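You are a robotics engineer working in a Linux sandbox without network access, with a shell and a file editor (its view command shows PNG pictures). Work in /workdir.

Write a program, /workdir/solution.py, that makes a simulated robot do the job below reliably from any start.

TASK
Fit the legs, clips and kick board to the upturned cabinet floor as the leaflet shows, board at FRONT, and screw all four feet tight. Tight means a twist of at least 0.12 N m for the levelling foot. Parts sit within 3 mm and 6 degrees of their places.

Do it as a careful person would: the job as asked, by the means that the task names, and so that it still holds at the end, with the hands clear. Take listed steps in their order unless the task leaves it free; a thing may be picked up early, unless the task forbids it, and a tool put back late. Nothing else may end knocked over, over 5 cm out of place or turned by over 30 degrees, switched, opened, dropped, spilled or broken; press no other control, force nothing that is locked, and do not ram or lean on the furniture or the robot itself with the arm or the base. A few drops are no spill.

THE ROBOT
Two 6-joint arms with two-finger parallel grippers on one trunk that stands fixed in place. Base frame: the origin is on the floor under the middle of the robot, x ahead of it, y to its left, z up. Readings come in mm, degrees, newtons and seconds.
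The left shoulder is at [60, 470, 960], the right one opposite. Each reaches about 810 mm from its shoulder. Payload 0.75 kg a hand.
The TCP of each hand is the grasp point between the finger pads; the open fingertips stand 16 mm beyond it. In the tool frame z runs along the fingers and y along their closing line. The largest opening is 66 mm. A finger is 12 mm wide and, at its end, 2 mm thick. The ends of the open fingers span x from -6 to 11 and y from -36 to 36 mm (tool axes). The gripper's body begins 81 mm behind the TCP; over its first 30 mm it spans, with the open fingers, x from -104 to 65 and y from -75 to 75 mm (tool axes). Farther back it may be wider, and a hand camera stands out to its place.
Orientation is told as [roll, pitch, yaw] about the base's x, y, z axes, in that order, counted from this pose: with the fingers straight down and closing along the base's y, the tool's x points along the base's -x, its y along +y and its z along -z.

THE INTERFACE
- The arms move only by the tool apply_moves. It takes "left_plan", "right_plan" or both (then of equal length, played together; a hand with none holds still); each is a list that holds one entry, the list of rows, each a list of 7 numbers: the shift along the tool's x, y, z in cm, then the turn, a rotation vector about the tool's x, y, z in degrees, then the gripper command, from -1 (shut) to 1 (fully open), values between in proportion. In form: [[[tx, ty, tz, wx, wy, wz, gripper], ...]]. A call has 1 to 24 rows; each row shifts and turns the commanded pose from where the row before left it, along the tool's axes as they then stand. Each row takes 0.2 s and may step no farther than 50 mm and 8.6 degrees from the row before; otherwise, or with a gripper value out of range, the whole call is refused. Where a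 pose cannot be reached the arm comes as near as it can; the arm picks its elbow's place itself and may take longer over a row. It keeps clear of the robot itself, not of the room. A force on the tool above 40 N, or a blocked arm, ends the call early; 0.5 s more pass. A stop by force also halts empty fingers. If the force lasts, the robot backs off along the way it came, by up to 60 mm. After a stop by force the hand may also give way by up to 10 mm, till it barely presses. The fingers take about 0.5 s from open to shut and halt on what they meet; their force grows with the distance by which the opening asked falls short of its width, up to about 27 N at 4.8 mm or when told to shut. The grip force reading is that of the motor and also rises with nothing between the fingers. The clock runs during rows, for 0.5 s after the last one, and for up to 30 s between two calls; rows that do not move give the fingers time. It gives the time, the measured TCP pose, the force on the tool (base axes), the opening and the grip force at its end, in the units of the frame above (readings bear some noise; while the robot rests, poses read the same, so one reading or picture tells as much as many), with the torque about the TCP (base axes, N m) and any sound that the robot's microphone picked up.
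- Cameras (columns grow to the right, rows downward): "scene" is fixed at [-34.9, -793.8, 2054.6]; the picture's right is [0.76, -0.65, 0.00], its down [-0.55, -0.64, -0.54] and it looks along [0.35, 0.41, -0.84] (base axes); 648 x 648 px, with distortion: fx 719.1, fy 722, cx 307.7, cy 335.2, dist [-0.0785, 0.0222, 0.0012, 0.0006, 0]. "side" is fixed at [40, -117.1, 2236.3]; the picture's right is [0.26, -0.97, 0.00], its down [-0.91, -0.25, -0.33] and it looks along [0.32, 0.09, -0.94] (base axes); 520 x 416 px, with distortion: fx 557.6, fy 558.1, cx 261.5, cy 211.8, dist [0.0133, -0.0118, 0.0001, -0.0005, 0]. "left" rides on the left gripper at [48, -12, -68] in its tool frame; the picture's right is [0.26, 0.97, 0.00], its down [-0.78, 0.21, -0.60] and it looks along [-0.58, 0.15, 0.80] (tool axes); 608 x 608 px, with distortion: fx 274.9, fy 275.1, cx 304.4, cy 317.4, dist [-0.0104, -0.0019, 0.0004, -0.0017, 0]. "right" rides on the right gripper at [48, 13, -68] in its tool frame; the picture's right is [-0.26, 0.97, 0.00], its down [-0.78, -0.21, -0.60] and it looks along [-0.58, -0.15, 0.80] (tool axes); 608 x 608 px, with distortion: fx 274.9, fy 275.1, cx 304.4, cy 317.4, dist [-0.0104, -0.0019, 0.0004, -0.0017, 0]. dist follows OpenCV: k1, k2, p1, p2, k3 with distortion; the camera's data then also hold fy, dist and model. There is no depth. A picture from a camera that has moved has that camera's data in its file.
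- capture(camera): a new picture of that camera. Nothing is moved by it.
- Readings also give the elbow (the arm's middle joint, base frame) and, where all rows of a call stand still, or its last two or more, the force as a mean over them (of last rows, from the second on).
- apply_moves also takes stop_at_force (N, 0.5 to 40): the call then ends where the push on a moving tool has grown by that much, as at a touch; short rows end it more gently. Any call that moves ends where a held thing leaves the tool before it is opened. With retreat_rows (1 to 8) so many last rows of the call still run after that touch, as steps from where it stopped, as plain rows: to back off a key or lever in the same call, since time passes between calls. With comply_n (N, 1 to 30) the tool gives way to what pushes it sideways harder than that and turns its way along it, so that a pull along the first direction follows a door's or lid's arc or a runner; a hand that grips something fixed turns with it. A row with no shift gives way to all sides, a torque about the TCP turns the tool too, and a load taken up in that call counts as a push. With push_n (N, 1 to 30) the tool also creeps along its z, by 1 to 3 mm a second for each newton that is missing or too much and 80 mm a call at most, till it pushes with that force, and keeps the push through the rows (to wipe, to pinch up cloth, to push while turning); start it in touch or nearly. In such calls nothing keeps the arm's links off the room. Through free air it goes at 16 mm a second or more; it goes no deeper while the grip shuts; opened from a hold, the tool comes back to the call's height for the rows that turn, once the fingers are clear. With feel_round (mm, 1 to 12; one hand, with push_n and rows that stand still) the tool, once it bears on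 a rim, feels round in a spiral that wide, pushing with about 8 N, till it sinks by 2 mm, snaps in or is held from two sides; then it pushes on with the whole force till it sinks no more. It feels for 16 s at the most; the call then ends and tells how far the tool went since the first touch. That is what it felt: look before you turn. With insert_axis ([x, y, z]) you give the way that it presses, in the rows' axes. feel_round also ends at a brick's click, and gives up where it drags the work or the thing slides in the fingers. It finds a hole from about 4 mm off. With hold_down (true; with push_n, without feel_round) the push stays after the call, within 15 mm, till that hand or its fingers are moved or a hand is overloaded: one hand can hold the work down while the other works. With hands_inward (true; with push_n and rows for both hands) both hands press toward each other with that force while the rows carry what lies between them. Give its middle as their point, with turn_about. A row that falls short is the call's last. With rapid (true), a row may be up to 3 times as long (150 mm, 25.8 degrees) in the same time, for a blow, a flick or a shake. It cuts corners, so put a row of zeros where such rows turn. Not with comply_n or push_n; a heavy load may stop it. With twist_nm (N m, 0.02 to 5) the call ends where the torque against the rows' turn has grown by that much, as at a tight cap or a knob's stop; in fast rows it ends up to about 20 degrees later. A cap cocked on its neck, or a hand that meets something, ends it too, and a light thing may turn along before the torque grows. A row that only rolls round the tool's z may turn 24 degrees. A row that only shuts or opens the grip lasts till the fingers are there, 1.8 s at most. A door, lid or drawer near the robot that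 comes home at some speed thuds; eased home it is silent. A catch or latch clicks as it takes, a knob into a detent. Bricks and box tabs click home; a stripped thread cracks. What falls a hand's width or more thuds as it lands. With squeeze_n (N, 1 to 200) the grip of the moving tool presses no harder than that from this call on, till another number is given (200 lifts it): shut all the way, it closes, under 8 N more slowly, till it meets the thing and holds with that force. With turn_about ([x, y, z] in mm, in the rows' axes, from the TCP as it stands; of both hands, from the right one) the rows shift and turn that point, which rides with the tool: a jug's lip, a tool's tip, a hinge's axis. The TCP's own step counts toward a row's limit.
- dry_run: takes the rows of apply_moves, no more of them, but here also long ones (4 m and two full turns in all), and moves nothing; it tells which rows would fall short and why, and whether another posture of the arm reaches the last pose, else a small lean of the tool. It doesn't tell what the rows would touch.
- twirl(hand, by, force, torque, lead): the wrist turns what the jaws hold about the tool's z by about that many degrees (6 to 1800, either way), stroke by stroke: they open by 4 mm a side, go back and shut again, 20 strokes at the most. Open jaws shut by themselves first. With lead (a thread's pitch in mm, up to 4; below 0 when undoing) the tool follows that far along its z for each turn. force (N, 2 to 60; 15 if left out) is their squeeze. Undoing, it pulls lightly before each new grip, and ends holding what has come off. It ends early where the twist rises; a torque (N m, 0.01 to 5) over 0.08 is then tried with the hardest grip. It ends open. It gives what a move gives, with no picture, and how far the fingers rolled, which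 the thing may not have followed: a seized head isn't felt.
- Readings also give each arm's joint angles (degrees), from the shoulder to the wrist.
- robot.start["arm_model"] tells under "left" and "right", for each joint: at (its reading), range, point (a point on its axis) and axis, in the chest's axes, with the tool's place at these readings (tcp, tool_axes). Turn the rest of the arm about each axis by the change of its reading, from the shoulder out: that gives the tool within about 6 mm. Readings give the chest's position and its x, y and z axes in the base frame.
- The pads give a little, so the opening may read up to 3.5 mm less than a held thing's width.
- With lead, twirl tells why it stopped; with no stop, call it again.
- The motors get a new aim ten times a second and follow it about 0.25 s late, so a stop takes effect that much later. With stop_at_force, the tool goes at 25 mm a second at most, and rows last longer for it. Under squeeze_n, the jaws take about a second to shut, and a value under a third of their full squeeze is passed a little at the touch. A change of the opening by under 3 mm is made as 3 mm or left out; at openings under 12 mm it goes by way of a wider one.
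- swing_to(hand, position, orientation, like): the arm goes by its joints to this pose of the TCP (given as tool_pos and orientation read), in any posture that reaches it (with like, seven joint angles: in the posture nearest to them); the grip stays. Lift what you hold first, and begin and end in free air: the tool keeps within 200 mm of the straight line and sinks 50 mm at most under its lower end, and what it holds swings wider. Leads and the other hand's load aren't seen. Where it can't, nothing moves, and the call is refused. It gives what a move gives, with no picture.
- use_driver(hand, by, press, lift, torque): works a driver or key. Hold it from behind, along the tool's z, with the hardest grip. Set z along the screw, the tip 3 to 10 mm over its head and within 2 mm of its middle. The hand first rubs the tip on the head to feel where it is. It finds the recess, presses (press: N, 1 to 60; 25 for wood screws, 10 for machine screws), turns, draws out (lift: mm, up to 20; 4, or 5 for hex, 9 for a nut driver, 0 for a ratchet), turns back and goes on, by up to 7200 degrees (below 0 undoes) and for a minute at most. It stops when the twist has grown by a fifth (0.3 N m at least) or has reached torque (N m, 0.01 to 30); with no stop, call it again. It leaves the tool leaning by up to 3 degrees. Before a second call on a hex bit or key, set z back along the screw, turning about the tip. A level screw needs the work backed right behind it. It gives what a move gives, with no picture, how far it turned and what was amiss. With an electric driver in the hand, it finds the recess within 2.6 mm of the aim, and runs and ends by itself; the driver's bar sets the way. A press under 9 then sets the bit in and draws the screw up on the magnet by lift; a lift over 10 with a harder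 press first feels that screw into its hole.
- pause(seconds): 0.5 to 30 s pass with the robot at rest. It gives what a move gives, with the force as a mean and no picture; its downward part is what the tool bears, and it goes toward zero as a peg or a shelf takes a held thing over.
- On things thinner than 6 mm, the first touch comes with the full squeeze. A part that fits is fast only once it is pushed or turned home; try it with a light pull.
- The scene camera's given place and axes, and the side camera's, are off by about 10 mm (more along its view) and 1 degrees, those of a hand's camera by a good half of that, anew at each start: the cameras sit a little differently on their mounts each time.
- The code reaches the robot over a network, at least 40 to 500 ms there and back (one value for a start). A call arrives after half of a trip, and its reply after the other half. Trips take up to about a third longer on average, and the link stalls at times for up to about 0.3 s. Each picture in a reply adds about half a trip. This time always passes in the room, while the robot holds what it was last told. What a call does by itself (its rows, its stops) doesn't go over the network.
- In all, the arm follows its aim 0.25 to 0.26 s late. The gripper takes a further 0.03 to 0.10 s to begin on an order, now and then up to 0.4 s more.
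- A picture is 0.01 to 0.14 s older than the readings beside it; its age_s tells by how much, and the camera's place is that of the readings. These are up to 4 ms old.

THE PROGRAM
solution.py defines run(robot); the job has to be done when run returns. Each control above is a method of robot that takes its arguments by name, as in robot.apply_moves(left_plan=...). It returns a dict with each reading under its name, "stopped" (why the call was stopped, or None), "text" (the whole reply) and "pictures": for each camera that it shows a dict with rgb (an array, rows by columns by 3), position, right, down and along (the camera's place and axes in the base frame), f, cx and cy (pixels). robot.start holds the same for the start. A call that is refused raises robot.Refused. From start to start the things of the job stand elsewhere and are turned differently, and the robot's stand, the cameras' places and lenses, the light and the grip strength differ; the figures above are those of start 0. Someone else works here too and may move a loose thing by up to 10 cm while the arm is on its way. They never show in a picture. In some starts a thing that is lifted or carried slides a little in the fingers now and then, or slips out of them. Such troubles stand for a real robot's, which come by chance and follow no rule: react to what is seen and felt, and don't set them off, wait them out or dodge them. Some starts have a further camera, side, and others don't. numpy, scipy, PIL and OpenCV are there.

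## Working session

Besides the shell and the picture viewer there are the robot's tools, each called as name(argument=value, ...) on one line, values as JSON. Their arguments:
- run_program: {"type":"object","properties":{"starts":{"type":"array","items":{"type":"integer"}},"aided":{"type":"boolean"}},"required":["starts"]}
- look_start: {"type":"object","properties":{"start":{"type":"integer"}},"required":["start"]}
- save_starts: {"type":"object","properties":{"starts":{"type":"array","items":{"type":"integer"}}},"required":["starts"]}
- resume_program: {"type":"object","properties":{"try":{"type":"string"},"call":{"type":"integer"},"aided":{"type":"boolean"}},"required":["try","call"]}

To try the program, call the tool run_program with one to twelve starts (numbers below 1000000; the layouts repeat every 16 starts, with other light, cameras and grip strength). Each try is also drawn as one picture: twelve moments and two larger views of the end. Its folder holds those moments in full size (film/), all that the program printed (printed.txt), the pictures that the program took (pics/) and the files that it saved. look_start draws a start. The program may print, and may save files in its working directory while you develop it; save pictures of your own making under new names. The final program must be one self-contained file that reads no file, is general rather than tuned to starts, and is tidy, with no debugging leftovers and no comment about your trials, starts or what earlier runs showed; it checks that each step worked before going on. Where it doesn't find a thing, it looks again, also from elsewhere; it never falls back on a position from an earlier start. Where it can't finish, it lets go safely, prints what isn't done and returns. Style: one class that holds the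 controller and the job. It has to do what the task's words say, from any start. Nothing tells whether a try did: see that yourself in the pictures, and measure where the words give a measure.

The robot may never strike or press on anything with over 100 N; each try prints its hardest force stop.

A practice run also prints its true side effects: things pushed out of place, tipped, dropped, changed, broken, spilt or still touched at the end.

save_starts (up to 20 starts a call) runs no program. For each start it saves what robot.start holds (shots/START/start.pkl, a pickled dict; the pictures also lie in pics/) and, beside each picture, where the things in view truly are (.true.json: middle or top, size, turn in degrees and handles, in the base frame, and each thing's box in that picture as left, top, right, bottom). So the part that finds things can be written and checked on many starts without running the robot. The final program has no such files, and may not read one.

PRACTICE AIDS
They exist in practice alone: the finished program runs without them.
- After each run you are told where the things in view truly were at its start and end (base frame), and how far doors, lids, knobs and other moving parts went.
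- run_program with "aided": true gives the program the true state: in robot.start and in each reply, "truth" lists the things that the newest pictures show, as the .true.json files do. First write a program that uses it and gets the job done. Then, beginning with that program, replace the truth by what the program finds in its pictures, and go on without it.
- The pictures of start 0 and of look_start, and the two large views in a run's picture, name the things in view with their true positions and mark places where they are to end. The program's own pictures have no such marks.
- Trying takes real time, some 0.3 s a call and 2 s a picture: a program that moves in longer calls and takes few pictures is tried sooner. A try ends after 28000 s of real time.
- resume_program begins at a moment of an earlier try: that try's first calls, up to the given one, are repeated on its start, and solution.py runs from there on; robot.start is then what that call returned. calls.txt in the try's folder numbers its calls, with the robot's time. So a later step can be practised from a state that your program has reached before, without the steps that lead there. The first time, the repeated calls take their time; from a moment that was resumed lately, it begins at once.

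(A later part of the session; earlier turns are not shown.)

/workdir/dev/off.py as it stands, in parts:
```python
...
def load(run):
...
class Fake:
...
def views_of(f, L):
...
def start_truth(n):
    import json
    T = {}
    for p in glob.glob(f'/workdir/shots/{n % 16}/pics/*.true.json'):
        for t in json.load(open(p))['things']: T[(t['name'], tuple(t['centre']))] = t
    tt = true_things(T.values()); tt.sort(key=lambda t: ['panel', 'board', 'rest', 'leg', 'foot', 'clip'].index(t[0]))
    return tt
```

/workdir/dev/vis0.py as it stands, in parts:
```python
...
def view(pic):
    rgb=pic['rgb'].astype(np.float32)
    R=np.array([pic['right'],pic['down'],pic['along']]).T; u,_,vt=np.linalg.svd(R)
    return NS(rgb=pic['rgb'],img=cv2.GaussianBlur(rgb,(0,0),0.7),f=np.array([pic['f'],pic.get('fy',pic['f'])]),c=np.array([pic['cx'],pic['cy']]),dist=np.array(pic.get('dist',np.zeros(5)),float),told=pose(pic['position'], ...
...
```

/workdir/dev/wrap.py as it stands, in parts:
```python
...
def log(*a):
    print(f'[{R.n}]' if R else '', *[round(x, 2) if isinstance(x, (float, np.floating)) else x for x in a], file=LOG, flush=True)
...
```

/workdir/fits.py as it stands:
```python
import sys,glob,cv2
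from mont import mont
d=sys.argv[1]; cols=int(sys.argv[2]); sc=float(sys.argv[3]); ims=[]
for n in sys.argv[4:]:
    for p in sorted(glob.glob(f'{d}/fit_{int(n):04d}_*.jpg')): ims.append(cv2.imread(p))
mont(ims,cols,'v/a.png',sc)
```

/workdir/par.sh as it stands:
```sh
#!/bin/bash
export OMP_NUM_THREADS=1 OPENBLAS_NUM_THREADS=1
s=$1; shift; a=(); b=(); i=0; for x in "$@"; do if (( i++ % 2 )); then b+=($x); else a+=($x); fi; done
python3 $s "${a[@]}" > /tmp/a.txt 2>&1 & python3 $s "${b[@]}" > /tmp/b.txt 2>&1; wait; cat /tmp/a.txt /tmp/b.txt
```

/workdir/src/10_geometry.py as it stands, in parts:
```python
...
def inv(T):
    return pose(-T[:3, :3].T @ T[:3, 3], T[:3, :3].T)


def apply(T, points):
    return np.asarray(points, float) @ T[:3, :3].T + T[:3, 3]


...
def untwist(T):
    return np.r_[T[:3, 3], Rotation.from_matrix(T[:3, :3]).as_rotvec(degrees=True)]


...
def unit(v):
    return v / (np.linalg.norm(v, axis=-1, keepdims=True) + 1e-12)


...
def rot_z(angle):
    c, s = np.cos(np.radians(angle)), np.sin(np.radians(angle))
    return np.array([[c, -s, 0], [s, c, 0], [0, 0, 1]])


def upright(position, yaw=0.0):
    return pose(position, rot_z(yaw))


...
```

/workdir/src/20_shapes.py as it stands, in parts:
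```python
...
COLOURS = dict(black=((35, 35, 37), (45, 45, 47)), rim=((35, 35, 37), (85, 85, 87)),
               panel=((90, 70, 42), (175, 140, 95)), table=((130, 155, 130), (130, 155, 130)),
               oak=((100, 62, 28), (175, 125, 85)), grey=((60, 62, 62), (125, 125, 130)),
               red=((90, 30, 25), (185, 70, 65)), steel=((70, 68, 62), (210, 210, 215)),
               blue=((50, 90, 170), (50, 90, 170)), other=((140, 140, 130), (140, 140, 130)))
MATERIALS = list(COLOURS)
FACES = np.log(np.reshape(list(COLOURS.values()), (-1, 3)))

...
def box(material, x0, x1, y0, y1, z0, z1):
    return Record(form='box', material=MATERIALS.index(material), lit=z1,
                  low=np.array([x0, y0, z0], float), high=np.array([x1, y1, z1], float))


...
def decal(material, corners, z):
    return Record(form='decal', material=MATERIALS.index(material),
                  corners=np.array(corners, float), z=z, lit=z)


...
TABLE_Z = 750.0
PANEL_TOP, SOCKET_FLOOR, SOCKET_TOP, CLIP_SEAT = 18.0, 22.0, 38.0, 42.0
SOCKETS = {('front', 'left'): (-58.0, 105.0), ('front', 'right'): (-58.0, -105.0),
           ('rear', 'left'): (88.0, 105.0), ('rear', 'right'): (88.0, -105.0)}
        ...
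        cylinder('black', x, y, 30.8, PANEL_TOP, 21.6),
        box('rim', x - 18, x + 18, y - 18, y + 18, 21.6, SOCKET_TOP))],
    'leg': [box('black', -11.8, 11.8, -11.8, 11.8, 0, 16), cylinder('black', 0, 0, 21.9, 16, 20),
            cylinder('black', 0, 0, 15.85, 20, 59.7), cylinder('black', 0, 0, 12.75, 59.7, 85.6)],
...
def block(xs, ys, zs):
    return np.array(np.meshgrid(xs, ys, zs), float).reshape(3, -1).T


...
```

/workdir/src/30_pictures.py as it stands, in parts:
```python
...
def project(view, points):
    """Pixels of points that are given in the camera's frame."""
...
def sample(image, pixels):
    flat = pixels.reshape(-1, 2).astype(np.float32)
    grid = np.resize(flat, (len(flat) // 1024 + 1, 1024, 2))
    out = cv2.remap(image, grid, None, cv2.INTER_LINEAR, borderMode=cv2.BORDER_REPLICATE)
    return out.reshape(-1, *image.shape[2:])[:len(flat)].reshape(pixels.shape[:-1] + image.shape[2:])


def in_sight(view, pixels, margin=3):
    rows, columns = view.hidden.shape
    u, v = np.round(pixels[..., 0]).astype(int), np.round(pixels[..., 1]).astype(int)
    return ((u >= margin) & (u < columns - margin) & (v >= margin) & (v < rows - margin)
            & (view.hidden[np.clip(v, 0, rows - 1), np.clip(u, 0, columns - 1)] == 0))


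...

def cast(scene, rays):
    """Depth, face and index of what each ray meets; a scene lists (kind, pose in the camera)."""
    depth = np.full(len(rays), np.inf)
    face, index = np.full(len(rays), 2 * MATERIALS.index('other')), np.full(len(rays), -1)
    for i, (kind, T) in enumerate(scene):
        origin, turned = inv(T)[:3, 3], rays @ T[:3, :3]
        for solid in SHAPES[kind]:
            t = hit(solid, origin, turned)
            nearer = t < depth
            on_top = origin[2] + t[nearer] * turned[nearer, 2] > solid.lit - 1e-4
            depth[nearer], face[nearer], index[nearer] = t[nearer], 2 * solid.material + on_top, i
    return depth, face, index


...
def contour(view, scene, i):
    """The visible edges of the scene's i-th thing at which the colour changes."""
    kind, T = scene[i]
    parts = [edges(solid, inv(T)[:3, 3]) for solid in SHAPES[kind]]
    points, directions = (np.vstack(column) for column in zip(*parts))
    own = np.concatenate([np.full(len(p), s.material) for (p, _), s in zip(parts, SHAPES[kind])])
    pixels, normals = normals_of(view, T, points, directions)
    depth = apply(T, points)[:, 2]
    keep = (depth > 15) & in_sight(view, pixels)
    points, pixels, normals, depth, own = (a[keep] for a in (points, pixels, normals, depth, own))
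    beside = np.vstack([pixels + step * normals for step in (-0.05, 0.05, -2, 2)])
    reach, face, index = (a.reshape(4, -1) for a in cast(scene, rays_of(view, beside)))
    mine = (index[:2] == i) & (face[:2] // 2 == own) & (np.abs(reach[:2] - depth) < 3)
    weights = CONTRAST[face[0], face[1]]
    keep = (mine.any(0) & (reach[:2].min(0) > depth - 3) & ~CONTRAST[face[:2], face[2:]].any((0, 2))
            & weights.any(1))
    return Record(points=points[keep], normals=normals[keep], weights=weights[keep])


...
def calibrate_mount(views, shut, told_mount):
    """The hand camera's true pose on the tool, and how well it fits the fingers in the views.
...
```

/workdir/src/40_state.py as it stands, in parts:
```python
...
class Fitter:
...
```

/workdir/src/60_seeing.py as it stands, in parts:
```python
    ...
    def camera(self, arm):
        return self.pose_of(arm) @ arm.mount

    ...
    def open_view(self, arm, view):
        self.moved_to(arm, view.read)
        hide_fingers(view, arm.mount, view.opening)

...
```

View /workdir/v/a.png

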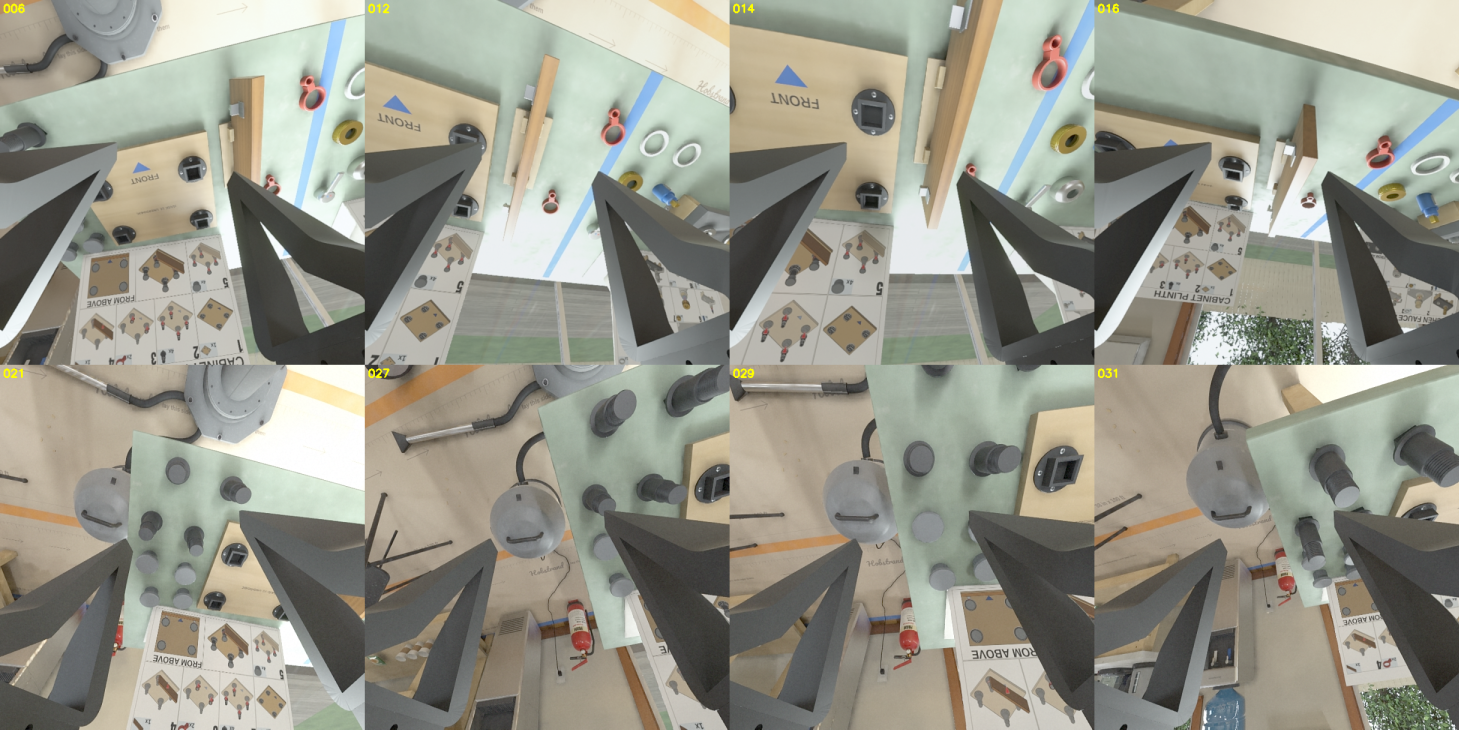

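View /workdir/runs/007_start1/pics/000_scene.png

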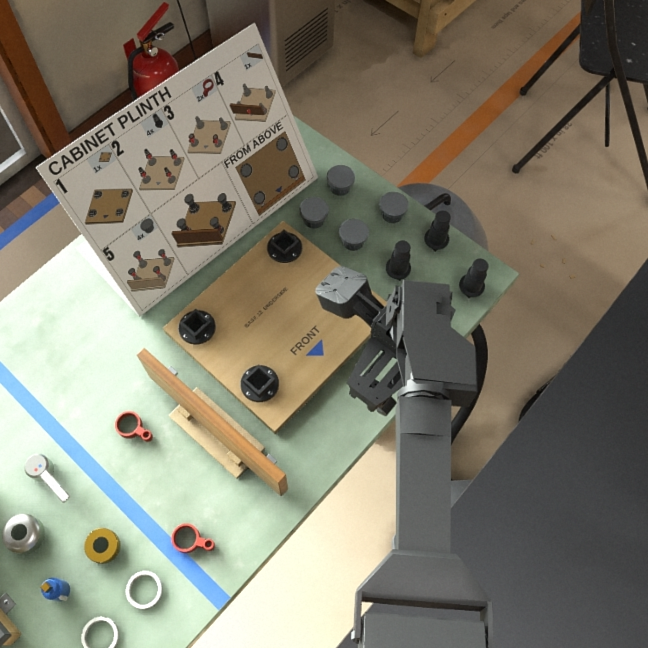

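```bash
cd /workdir && cp -r src src_bak1 && python3 - <<'E'
import re
p='src/20_shapes.py'; s=open(p).read()
s=s.replace("""               blue=((50, 90, 170), (50, 90, 170)), other=((140, 140, 130), (140, 140, 130)))
MATERIALS = list(COLOURS)
""","""               blue=((50, 90, 170), (50, 90, 170)), other=((140, 140, 130), (140, 140, 130)),
               vague=((1, 1, 1), (1, 1, 1)))
MATERIALS = list(COLOURS)
VAGUE = MATERIALS.index('vague')
""")
s=s.replace("""        box('rim', x - 18, x + 18, y - 18, y + 18, 21.6, SOCKET_TOP))],
    'leg': [box('black', -11.8, 11.8, -11.8, 11.8, 0, 16),""","""        box('rim', x - 18, x + 18, y - 18, y + 18, 21.6, SOCKET_TOP),
        decal('vague', np.add((x, y), [(-14, -14), (14, -14), (14, 14), (-14, 14)]), SOCKET_TOP + 0.1))],
    'leg': [box('black', -11.8, 11.8, -11.8, 11.8, 0.6, 16),""")
open(p,'w').write(s)
p='src/30_pictures.py'; s=open(p).read()
s=s.replace('''def cast(scene, rays):
    """Depth, face and index of what each ray meets; a scene lists (kind, pose in the camera)."""
''','''def cast(scene, rays):
    """Depth, face and index of what each ray meets; a scene lists (kind, pose in the camera).

    A black top that is seen at a flat angle may mirror the light, so its colour is vague.
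    """
''')
s=s.replace('''            depth[nearer], face[nearer], index[nearer] = t[nearer], 2 * solid.material + on_top, i
''','''            glare = on_top & (MATERIALS[solid.material] in ('black', 'rim')) & (unit(turned[nearer])[:, 2] > -0.42)
            depth[nearer], index[nearer] = t[nearer], i
            face[nearer] = np.where(glare, 2 * VAGUE, 2 * solid.material + on_top)
''')
s=s.replace('''            & weights.any(1))
    return Record(points=points[keep]''','''            & weights.any(1) & (face // 2 != VAGUE).all(0))
    return Record(points=points[keep]''')
open(p,'w').write(s)
E
cat > src/32_seeds.py <<'E'
# ---------------------------------------------------------------- where to try a part in a picture

# How a material's lightness, greenness and redness differ from the table's, and by how much they vary.
TONES = dict(table=((0, 0, 0), (0.5, 0.045, 0.2)), black=((-1.0, -0.1, 0), (0.7, 0.14, 0.35)),
             grey=((-0.25, -0.12, -0.07), (0.55, 0.07, 0.22)), panel=((0, -0.05, 0.48), (0.6, 0.12, 0.27)),
             oak=((-0.3, -0.06, 0.65), (0.7, 0.14, 0.35)), red=((-0.3, -0.38, 0.8), (0.9, 0.24, 0.55)),
             blue=((-0.3, -0.2, -0.8), (0.9, 0.25, 0.5)))
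CELL = 3.0
GRID = np.moveaxis(np.mgrid[200:900:CELL, -700:700:CELL], 0, -1)


def ring(radius, heights, count=12, centre=(0, 0)):
    a = np.linspace(0, 2 * np.pi, count, endpoint=False)
    return np.vstack([np.c_[centre + radius * np.c_[np.cos(a), np.sin(a)], z + 0 * a] for z in heights])


# Of each kind: the turns to try, and groups of its points that should look like a material
# (weight above zero) or should not.
PROBES = {
    'panel': (range(0, 360, 4), [
        ('panel', 0.4, block((-118, -15, 40, 120), (-135, -55, 55, 135), [18])),
        ('black', 0.4, np.vstack([ring(20, [22], 6, socket) for socket in SOCKETS.values()])),
        ('blue', 0.2, ring(3, [18], 3, (-86, 0))),
        ('panel', -0.3, np.vstack([block([-160], (-100, 0, 100), [18]), block((-90, 0, 90), (-165, 165), [18])]))]),
    'board': (range(0, 180, 3), [
        ('oak', 1.0, block((-12, -3), np.linspace(-138, 138, 7), (35, 60, 88))),
        ('oak', -0.5, np.vstack([block((-25, 10), np.linspace(-138, 138, 7), [92]),
                                 block([-8], (-157, 157), (35, 60, 92))]))]),
    'leg': ([0], [('black', 1.0, np.vstack([ring(18, [18]), ring(12, (35, 55)), ring(9, [78], 8)])),
                  ('black', -0.5, np.vstack([ring(28, [18]), ring(22, [55]), ring(19, [86])]))]),
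    'foot': ([0], [('grey', 1.0, np.vstack([ring(21, [33]), ring(10, [33], 6), ring(14, [14], 6)])),
                   ('grey', -0.5, ring(33, [33], 16))]),
    'clip': ([0], [('red', 1.0, ring(18.5, (5, 12), 16)),
                   ('red', -0.5, np.vstack([ring(28, [7]), ring(5, [7], 6)]))]),
}


def on_grid(view, camera, image, z, unseen):
    """The image as it lies on a level plane."""
    points = apply(inv(camera), np.dstack([GRID, np.full(GRID.shape[:2], z)]))
    pixels = project(view, points)
    return np.where((points[..., 2] > 20) & in_sight(view, pixels), sample(image, pixels), unseen)


def likenesses(view, camera):
    """For each material, how much each pixel looks like it; the table is the greenest wide patch."""
    red, green, blue = np.moveaxis(np.log(view.image + 10), -1, 0)
    tone = np.dstack([(red + green + blue) / 3, green - (red + blue) / 2, red - blue])
    patch = np.stack([on_grid(view, camera, tone[..., k].copy(), TABLE_Z, np.nan)[40:160:3, 110:360:3].ravel()
                      for k in range(3)], 1)
    patch = patch[(np.abs(patch[:, 2]) < 0.3) & (patch[:, 1] > 0.02)]
    table = np.median(patch[patch[:, 1] >= np.median(patch[:, 1])], 0) if len(patch) else (4.87, 0.11, 0)
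    return {material: (1 / (1 + (((tone - table - middle) / spread) ** 2).sum(2) ** 3)).astype(np.float32)
            for material, (middle, spread) in TONES.items()}


def seeds(view, camera, likeness, kind, floor, count):
    """The upright poses on a floor at which the colours look most like such a thing."""
    yaws, groups = PROBES[kind]
    layers = {(material, z): on_grid(view, camera, likeness[material], floor + z, np.float32(0.35))
              for material, _, points in groups for z in np.unique(points[:, 2])}
    best, turn = np.zeros(GRID.shape[:2], np.float32), np.zeros(GRID.shape[:2])
    for yaw in yaws:
        score = sum(np.float32(weight / len(points)) * sum(
            np.roll(layers[material, z], (-round(x / CELL), -round(y / CELL)), (0, 1))
            for x, y, z in points @ rot_z(yaw).T) for material, weight, points in groups)
        best, turn = np.maximum(best, score), np.where(score > best, yaw, turn)
    peaks = np.argwhere((best == cv2.dilate(best, np.ones((15, 15)))) & (best > 0.4))
    return [(best[i, j], upright((*GRID[i, j], floor), turn[i, j]))
            for i, j in sorted(peaks, key=lambda peak: -best[tuple(peak)])[:count]]


E
cat > dev/t11.py <<'E'
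exec(open('/workdir/dev/off.py').read())
for n in map(int,sys.argv[1:]):
    L=load(f'runs/007_start{n}'); f=Fitter(Fake(L)); V=views_of(f,L); tt=start_truth(n)
    for arm in f.arms:
        vs=V[arm.side]; shut=vs.pop(1)
        arm.mount,sh=calibrate_mount(vs,shut,arm.told_mount)
        for k,v in enumerate(vs):
            f.open_view(arm,v); C=f.camera(arm); t0=time.time(); lk=likenesses(v,C); out=''
            for kind in PROBES:
                ss=seeds(v,C,lk,kind,TABLE_Z,6 if kind in('leg','foot') else 3)
                out+=' '+kind[0].upper()+':'
                for sc,T in ss:
                    d=min(np.linalg.norm(T[:2,3]-U[:2,3]) for kk,U,_ in tt if kk==kind)
                    out+=f'{sc*100:.0f}'+('+' if d<35 else '-')
            print(n,arm.side[0],k,f'{time.time()-t0:.1f}s',out)
E
./par.sh dev/t11.py 1 5 6 9
```

```text
1 l 0 0.7s  P:68+49-48+ B:57-56-55- L:62+57-55-53-52-46- F:73-73-69-58-53-53- C:73+
1 l 1 0.7s  P:55+43-43- B:62+58-58- L:54-45-44-42-42-41- F:53-44- C:79+47+
1 l 2 0.7s  P:66+51+47- B:70-68+62- L:70-43- F:56-48-44-42-40- C:72+
1 l 3 0.6s  P:42+41-40- B:42-41-41+ L:41- F:56-54-52-49-46-45- C:71+
1 r 0 0.7s  P:54+42- B:60-53-52- L:77+73+70+69+60-50- F:95+95+84+84+73-69- C:
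1 r 1 0.7s  P:45-43- B:51-48-43- L:78+75+74+71+45-45- F:83+76+72-70-67-66- C:
1 r 2 0.7s  P:41-41- B:52-50-50- L:75+73+59- F:98+90+70-68-67-67- C:
1 r 3 0.6s  P:41- B:60-57-57- L:76+75+72+44-43-41- F:81+72-70-69-64-50- C:43-
6 l 0 0.8s  P:54+40- B:59-58+57- L:58-56-54-44-41-41- F:74-73-70-63-61-60- C:76+64+
6 l 1 0.7s  P:41- B:60+55-54- L:61-56-56-54-54-48- F:63-62-60-60-56-48- C:81+62+
6 l 2 0.7s  P:44+44+42- B:65+63+63- L:48-43-41-41-41- F:70-68-64-42- C:82+76+
6 l 3 0.7s  P:46-44-40+ B:56+54-49- L:47-41- F:54-49-43- C:46+
6 r 0 0.7s  P:60+42-40- B:55-51-51- L:72+72+69+68+65-51- F:96+93+76-73-62-55- C:
6 r 1 0.7s  P:49+42-41- B:52-50-50- L:78+75+68+65+63-41- F:96+94+85+75-72-71- C:
6 r 2 0.7s  P:53+42-42- B:53-52-51- L:75+75+65-64+58+ F:98+97+93+91+73-69- C:
6 r 3 0.7s  P:48+42-41- B:57-57-56- L:72+71+69+67+63+63- F:77+70+68+62-54+43- C:
5 l 0 0.7s  P:66+44-43- B:60-59-59- L:66-56-52-45-44-42- F:74-73-69+67- C:71+41+
5 l 1 0.7s  P:50+44-43- B:50-49+48- L:59-55- F:54-45-44- C:80+57+
5 l 2 0.7s  P:61+46-44- B:71-71+61- L:70-50- F: C:77+50+
5 l 3 0.7s  P:58+45-44- B:47-45-44- L:48-48-43-40- F: C:62+42+
5 r 0 0.7s  P:57+ B:52-51-50- L:78+77+76+70+65-55- F:93+89+74-72-71-70- C:
5 r 1 0.6s  P:40- B:49- L:77+74+74+73+64-42- F:96+92+68-68-66-65- C:43-
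5 r 2 0.7s  P:41-41-40- B:50-50-50- L:72+66-64+62+ F:96+95+94+91+75-69- C:
5 r 3 0.6s  P:46+44-41- B:58-56-55- L:75+73+73+61-54+42- F:81+80-78+75+74-65+ C:
9 l 0 0.7s  P:69+45-45- B:62+62-61- L:58-55-50-49-49-47- F:74-73-72-72-69-67+ C:65+
9 l 1 0.7s  P: B:79+68-60- L:60-56-52-42-41- F:70-66-64-63-63-61- C:78+
9 l 2 0.7s  P:45+44-40- B:61+60+57- L:52- F:70-69-66-65-52- C:81+55+
9 l 3 0.6s  P: B: L:49-47-42-42- F:70-66-66-63-59-58- C:
9 r 0 0.7s  P:56+47-43- B:54-54-51- L:79+75+72+71+65-51- F:96+92+74-73-69-65- C:
9 r 1 0.7s  P:48+46-45- B:52-47-47- L:80+75+70+70+46-45- F:93+92+89+73+73-72- C:
9 r 2 0.7s  P:57+49-43- B:52-48-47- L:78+75+65-44- F:96+96+95+94+81-61- C:
9 r 3 0.7s  P:48+44-42- B:54-53-53- L:76+76+74+72+44-42- F:77+75+73+70-58-48+ C:
```

```bash
cd /workdir && python3 - <<'E'
exec(open('/workdir/dev/off.py').read())
for n in range(16):
    tt=start_truth(n); d={k:T for k,T,_ in tt}
    print(n, untwist(inv(d['board'])@d['rest']), untwist(inv(d['panel'])@d['board']), [np.round(untwist(inv(d['panel'])@T)[[0,1,5]]).astype(int).tolist() for k,T,_ in tt if k=='clip'], len(tt))
E
grep -n "fit " runs/009_start0/debug.txt | head -30
```

```text
0 [ 0.22  0.12 -8.    0.    0.    0.  ] [ -67.57  215.77    8.     -0.     -0.   -103.  ] [[-63, 357, -26], [56, 347, 30]] 13
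1 [ 0.5   0.12 -8.    0.    0.    0.  ] [-60.46 197.97   8.     0.     0.   -88.  ] [[-146, 348, 28], [48, 292, 13]] 13
2 [ 0.5  0.  -8.   0.   0.   0. ] [-30.74 225.18   8.     0.     0.   -85.  ] [[-73, 347, -20], [32, 318, 1]] 13
3 [ 0.43 -0.14 -8.    0.    0.    0.  ] [-65.84 206.42   8.     0.     0.   -85.  ] [[-72, 356, 23], [59, 323, -3]] 13
4 [ 1.48  0.9  -8.    0.    0.    0.  ] [  8.52 201.88   8.    -0.    -0.   -92.  ] [[-98, 326, 0], [105, 326, -6]] 13
3:[71]   fit right p0:0.93/305 l3:0.49/99 l4:0.92/25 l5:0.91/99 l6:0.89/27 f7:0.84/108 f8:0.70/69 f9:1.00/29 f10:0.80/98 MISSED []
5:[73]   fit right p0:0.88/110 l3:0.51/65 l5:0.66/107 l6:0.65/26 f7:0.64/59 f8:0.70/60 MISSED []
12:[81]   fit right p0:0.86/110 l3:0.50/60 l5:0.61/76 f7:0.69/61 f8:0.75/59 f10:0.66/58 MISSED ['leg6']
13:[83]   fit right p0:0.91/173 r2:1.00/20 l5:0.60/80 MISSED []
14:[85]   fit right p0:0.85/168 r2:1.00/20 l5:0.59/80 MISSED []
21:[93]   fit right p0:0.90/166 l5:0.56/79 MISSED []
23:[96]   fit right p0:0.84/309 b1:1.00/49 r2:1.00/34 l3:0.90/20 l5:0.88/92 MISSED []
26:[99]   fit left p0:0.82/268 l3:0.55/83 l4:0.83/72 l5:0.77/100 l6:0.47/133 f7:0.89/102 f8:0.89/27 f9:0.92/48 MISSED []
28:[101]   fit left p0:0.71/254 l3:0.95/41 l5:0.45/95 l6:1.00/36 f9:0.48/42 MISSED []
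33:[106]   fit left p0:0.71/242 l3:0.95/20 l4:0.61/28 l5:0.69/97 l6:0.66/74 MISSED []
34:[108]   fit left p0:0.94/194 l3:0.69/62 l5:0.39/106 f9:0.83/60 f10:0.34/29 MISSED []
35:[110]   fit left p0:0.88/203 l3:0.66/68 l5:0.42/113 f9:0.83/58 f10:0.30/20 MISSED []
42:[117]   fit left p0:0.93/176 l3:0.51/70 l5:0.38/112 f9:0.78/59 MISSED []
44:[120]   fit left p0:0.97/164 l3:0.57/86 f9:0.78/64 MISSED ['leg5', 'foot10']
48:[123]   fit right p0:0.95/211 l3:0.55/53 l4:0.96/46 l6:0.42/86 f7:0.97/58 f8:0.62/103 f9:0.73/100 f10:0.95/62 MISSED []
51:[126]   fit right p0:0.98/55 l3:0.60/95 l6:0.54/118 f7:0.82/44 f8:0.61/36 MISSED []
56:[131]   fit right p0:1.00/74 l6:0.61/104 f8:0.69/45 MISSED []
57:[133]   fit right p0:0.82/182 r2:0.59/140 l6:0.63/101 MISSED ['leg5']
58:[135]   fit right p0:0.89/177 r2:0.58/156 l6:0.64/105 MISSED []
64:[141]   fit right p0:0.92/143 r2:0.67/111 l6:0.47/76 MISSED []
66:[144]   fit right p0:0.96/138 b1:0.69/35 r2:0.69/166 l6:0.48/95 MISSED ['leg5']
75:[147]   fit left r2:0.76/51 c11:0.88/187 c12:0.78/178 MISSED []
77:[149]   fit left c11:0.78/200 c12:0.75/165 MISSED []
81:[153]   fit left r2:1.00/21 c11:0.78/180 c12:0.73/171 MISSED []
82:[155]   fit left p0:0.94/211 r2:0.97/34 l6:0.58/43 c11:0.74/177 MISSED ['leg5']
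83:[157]   fit left p0:0.92/207 r2:1.00/26 l6:0.71/35 c11:0.78/178 MISSED ['leg5']
87:[161]   fit left p0:0.96/203 r2:1.00/20 l6:0.73/33 c11:0.76/180 MISSED ['leg5']
89:[164]   fit left p0:0.97/234 r2:0.92/39 l6:0.51/51 c11:0.89/188 MISSED ['leg5']
92:[167]   fit right p0:0.95/253 b1:0.53/60 r2:0.76/107 l6:0.49/94 c11:0.88/190 MISSED ['leg5']
95:[170]   fit right p0:0.87/211 r2:0.86/76 l6:0.41/103 c11:0.80/193 MISSED ['leg5']Traceback (most recent call last):
  File "<stdin>", line 4, in <module>
KeyError: 'rest'
```

```bash
cd /workdir && python3 fits.py runs/009_start0 2 0.85 71 73 85 108
```

```text
(no output)
```

View /workdir/v/a.png

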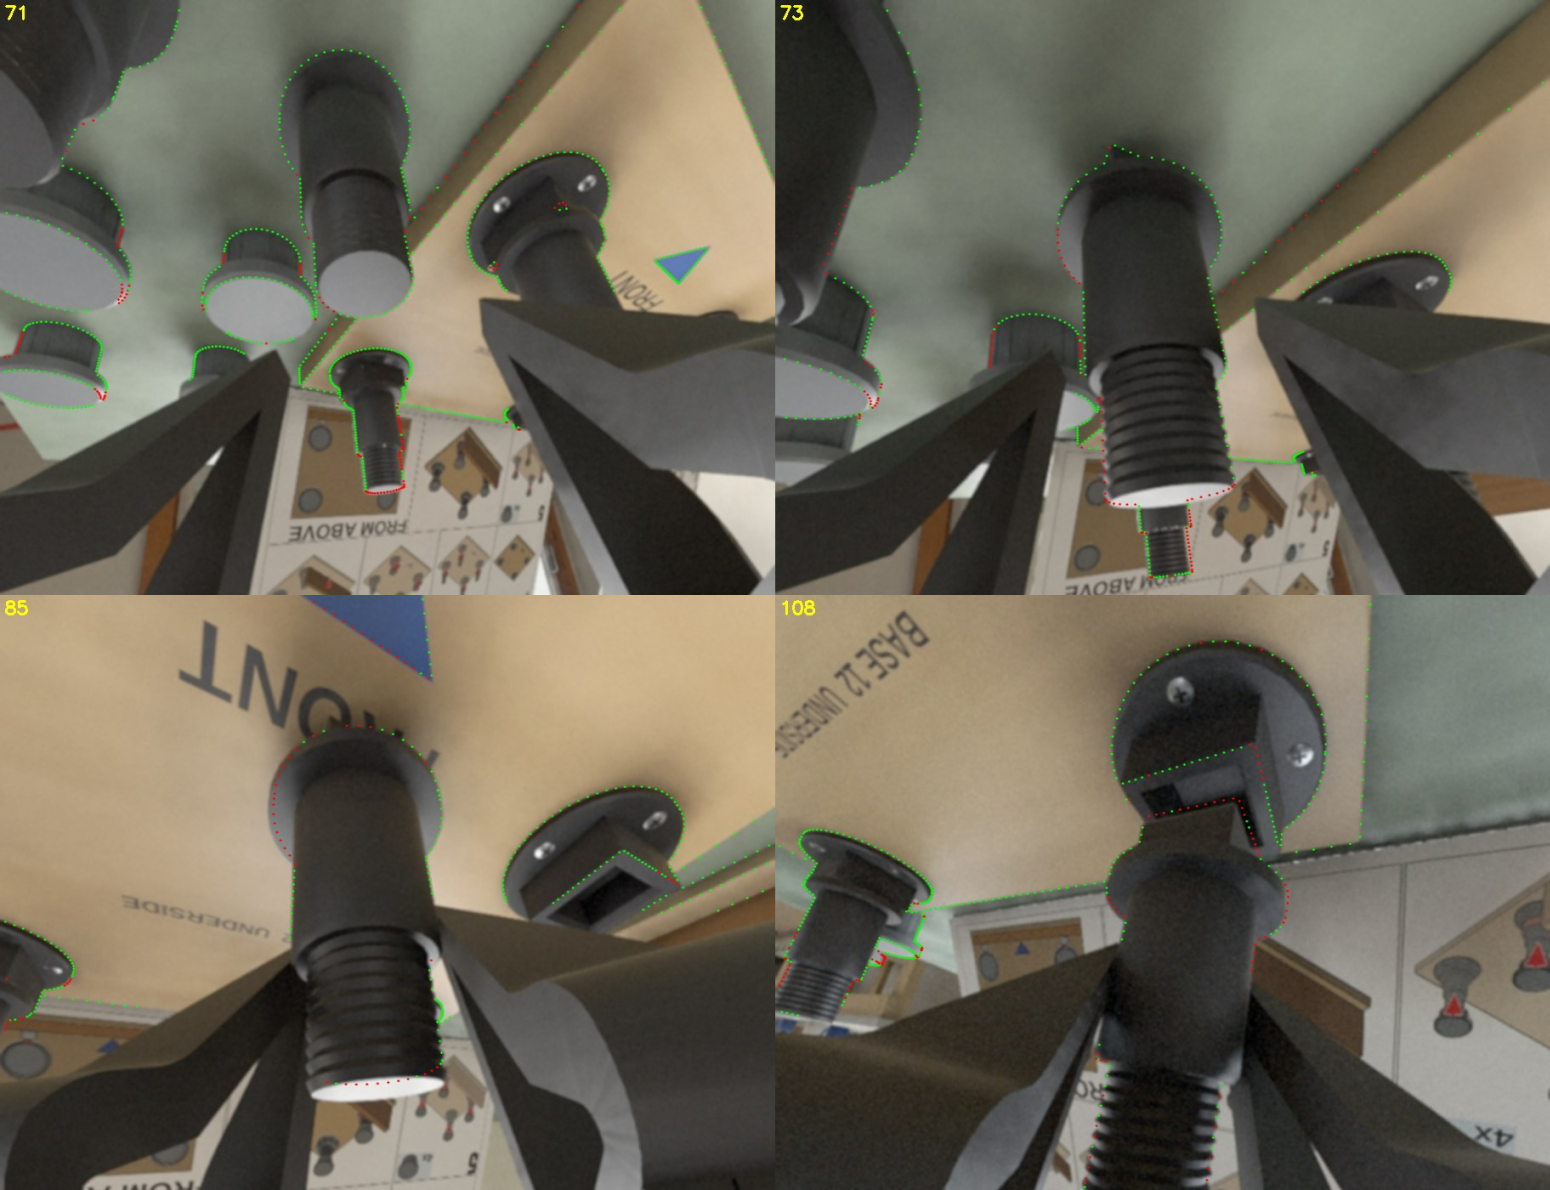

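```bash
cd /workdir && python3 - <<'E'
exec(open('/workdir/dev/off.py').read())
for f in ('runs/008_start0/cp_held0.pkl','runs/008_start0/cp_held1.pkl'):
    n,d=pickle.load(open(f,'rb'))
    for a in d['arms']:
        print(a.side, a.mount[:3,3], a.told_mount[:3,3], None if a.held is None else ((inv(a.held.local)@a.mount)[:3,3], inv(a.held.local)[:3,3], np.degrees(np.arccos(-a.held.local[2,2]))))
for n in range(16):
    tt=start_truth(n); d={k:T for k,T,_ in tt}
    print(n, untwist(inv(d['board'])@d['rest'])[[0,1,5]] if 'rest' in d else None, untwist(inv(d['panel'])@d['board'])[[0,1,5]], [np.round(untwist(inv(d['panel'])@T)[[0,1,5]]).astype(int).tolist() for k,T,_ in tt if k=='leg'], len(tt))
E
```

```text
left [ 51.62 -15.47 -63.46] [ 47.47 -13.07 -67.64] None
right [ 44.58  13.59 -69.04] [ 47.89  12.29 -67.55] (array([-72.19, -26.53,  80.1 ]), array([ 0.88,  0.78, 50.9 ]), np.float64(36.29414681056791))
left [ 51.62 -15.47 -63.46] [ 47.47 -13.07 -67.64] None
right [ 44.58  13.59 -69.04] [ 47.89  12.29 -67.55] (array([-69.3 , -22.43,  85.01]), array([ 2.83,  1.88, 51.2 ]), np.float64(32.80288219558994))
0 [0.22 0.12 0.  ] [ -67.57  215.77 -103.  ] [[-178, -164, 3], [-137, -234, 21], [-46, -196, 6], [-50, -269, -11]] 13
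1 [0.5  0.12 0.  ] [-60.46 197.97 -88.  ] [[-190, -164, 27], [-196, -269, -16], [-82, -209, 13], [-94, -302, -7]] 13
2 [0.5 0.  0. ] [-30.74 225.18 -85.  ] [[-112, -225, 17], [-85, -315, -11], [-31, -206, 15], [-15, -284, -9]] 13
3 [ 0.43 -0.14  0.  ] [-65.84 206.42 -85.  ] [[-188, -186, 32], [-197, -279, 5], [-109, -207, -20], [-102, -312, 1]] 13
4 [1.48 0.9  0.  ] [  8.52 201.88 -92.  ] [[-108, -210, -3], [-113, -296, 2], [-17, -213, -6], [-24, -291, 1]] 13
5 None [ 37.42 232.62 -94.  ] [[-173, -185, -28], [-169, -275, 10], [-90, -196, -2], [-97, -289, -13]] 12
6 [1.51 0.31 0.  ] [-21.16 205.63 -92.  ] [[-121, -184, -10], [-135, -288, -5], [-60, -208, -4], [-65, -300, -26]] 13
7 [0.44 0.39 0.  ] [  -4.72  210.71 -103.  ] [[-176, -185, -14], [-183, -255, -21], [-96, -189, -14], [-98, -282, 0]] 13
8 [ 0.51 -0.37  0.  ] [-57.2 201.5 -89. ] [[-115, -213, 1], [-134, -297, 6], [-43, -225, 11], [-36, -327, 0]] 13
9 [ 0.5  -0.24  0.  ] [ -23.43  228.48 -100.  ] [[-201, -66, 2], [-218, -157, -3], [-127, -199, -15], [-155, -287, 1]] 13
10 [1.5 0.1 0. ] [-30.27 205.87 -92.  ] [[-177, -213, 2], [-133, -290, -8], [-115, -217, -2], [-35, -198, 3]] 13
11 [1.53 0.63 0.  ] [ 56.3  214.35 -87.  ] [[-124, -209, 1], [-120, -313, -5], [-51, -197, -7], [-27, -294, -20]] 13
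12 [ 0.51 -0.37  0.  ] [-30.69 205.92 -87.  ] [[-121, -229, 8], [-96, -300, -11], [-8, -210, 3], [-19, -291, -10]] 13
13 [1.5  0.21 0.  ] [ 44.94 231.67 -85.  ] [[-89, -209, 32], [-83, -312, 8], [7, -200, 8], [2, -318, 8]] 13
14 [1.2 0.6 0. ] [  -3.82  217.8  -107.  ] [[-160, -190, 2], [-183, -255, -13], [-55, -201, -3], [-107, -269, -21]] 13
15 [0.44 0.39 0.  ] [  29.7   206.02 -101.  ] [[-137, -188, -12], [-103, -270, -41], [-10, -207, -1], [-24, -295, -26]] 13
```

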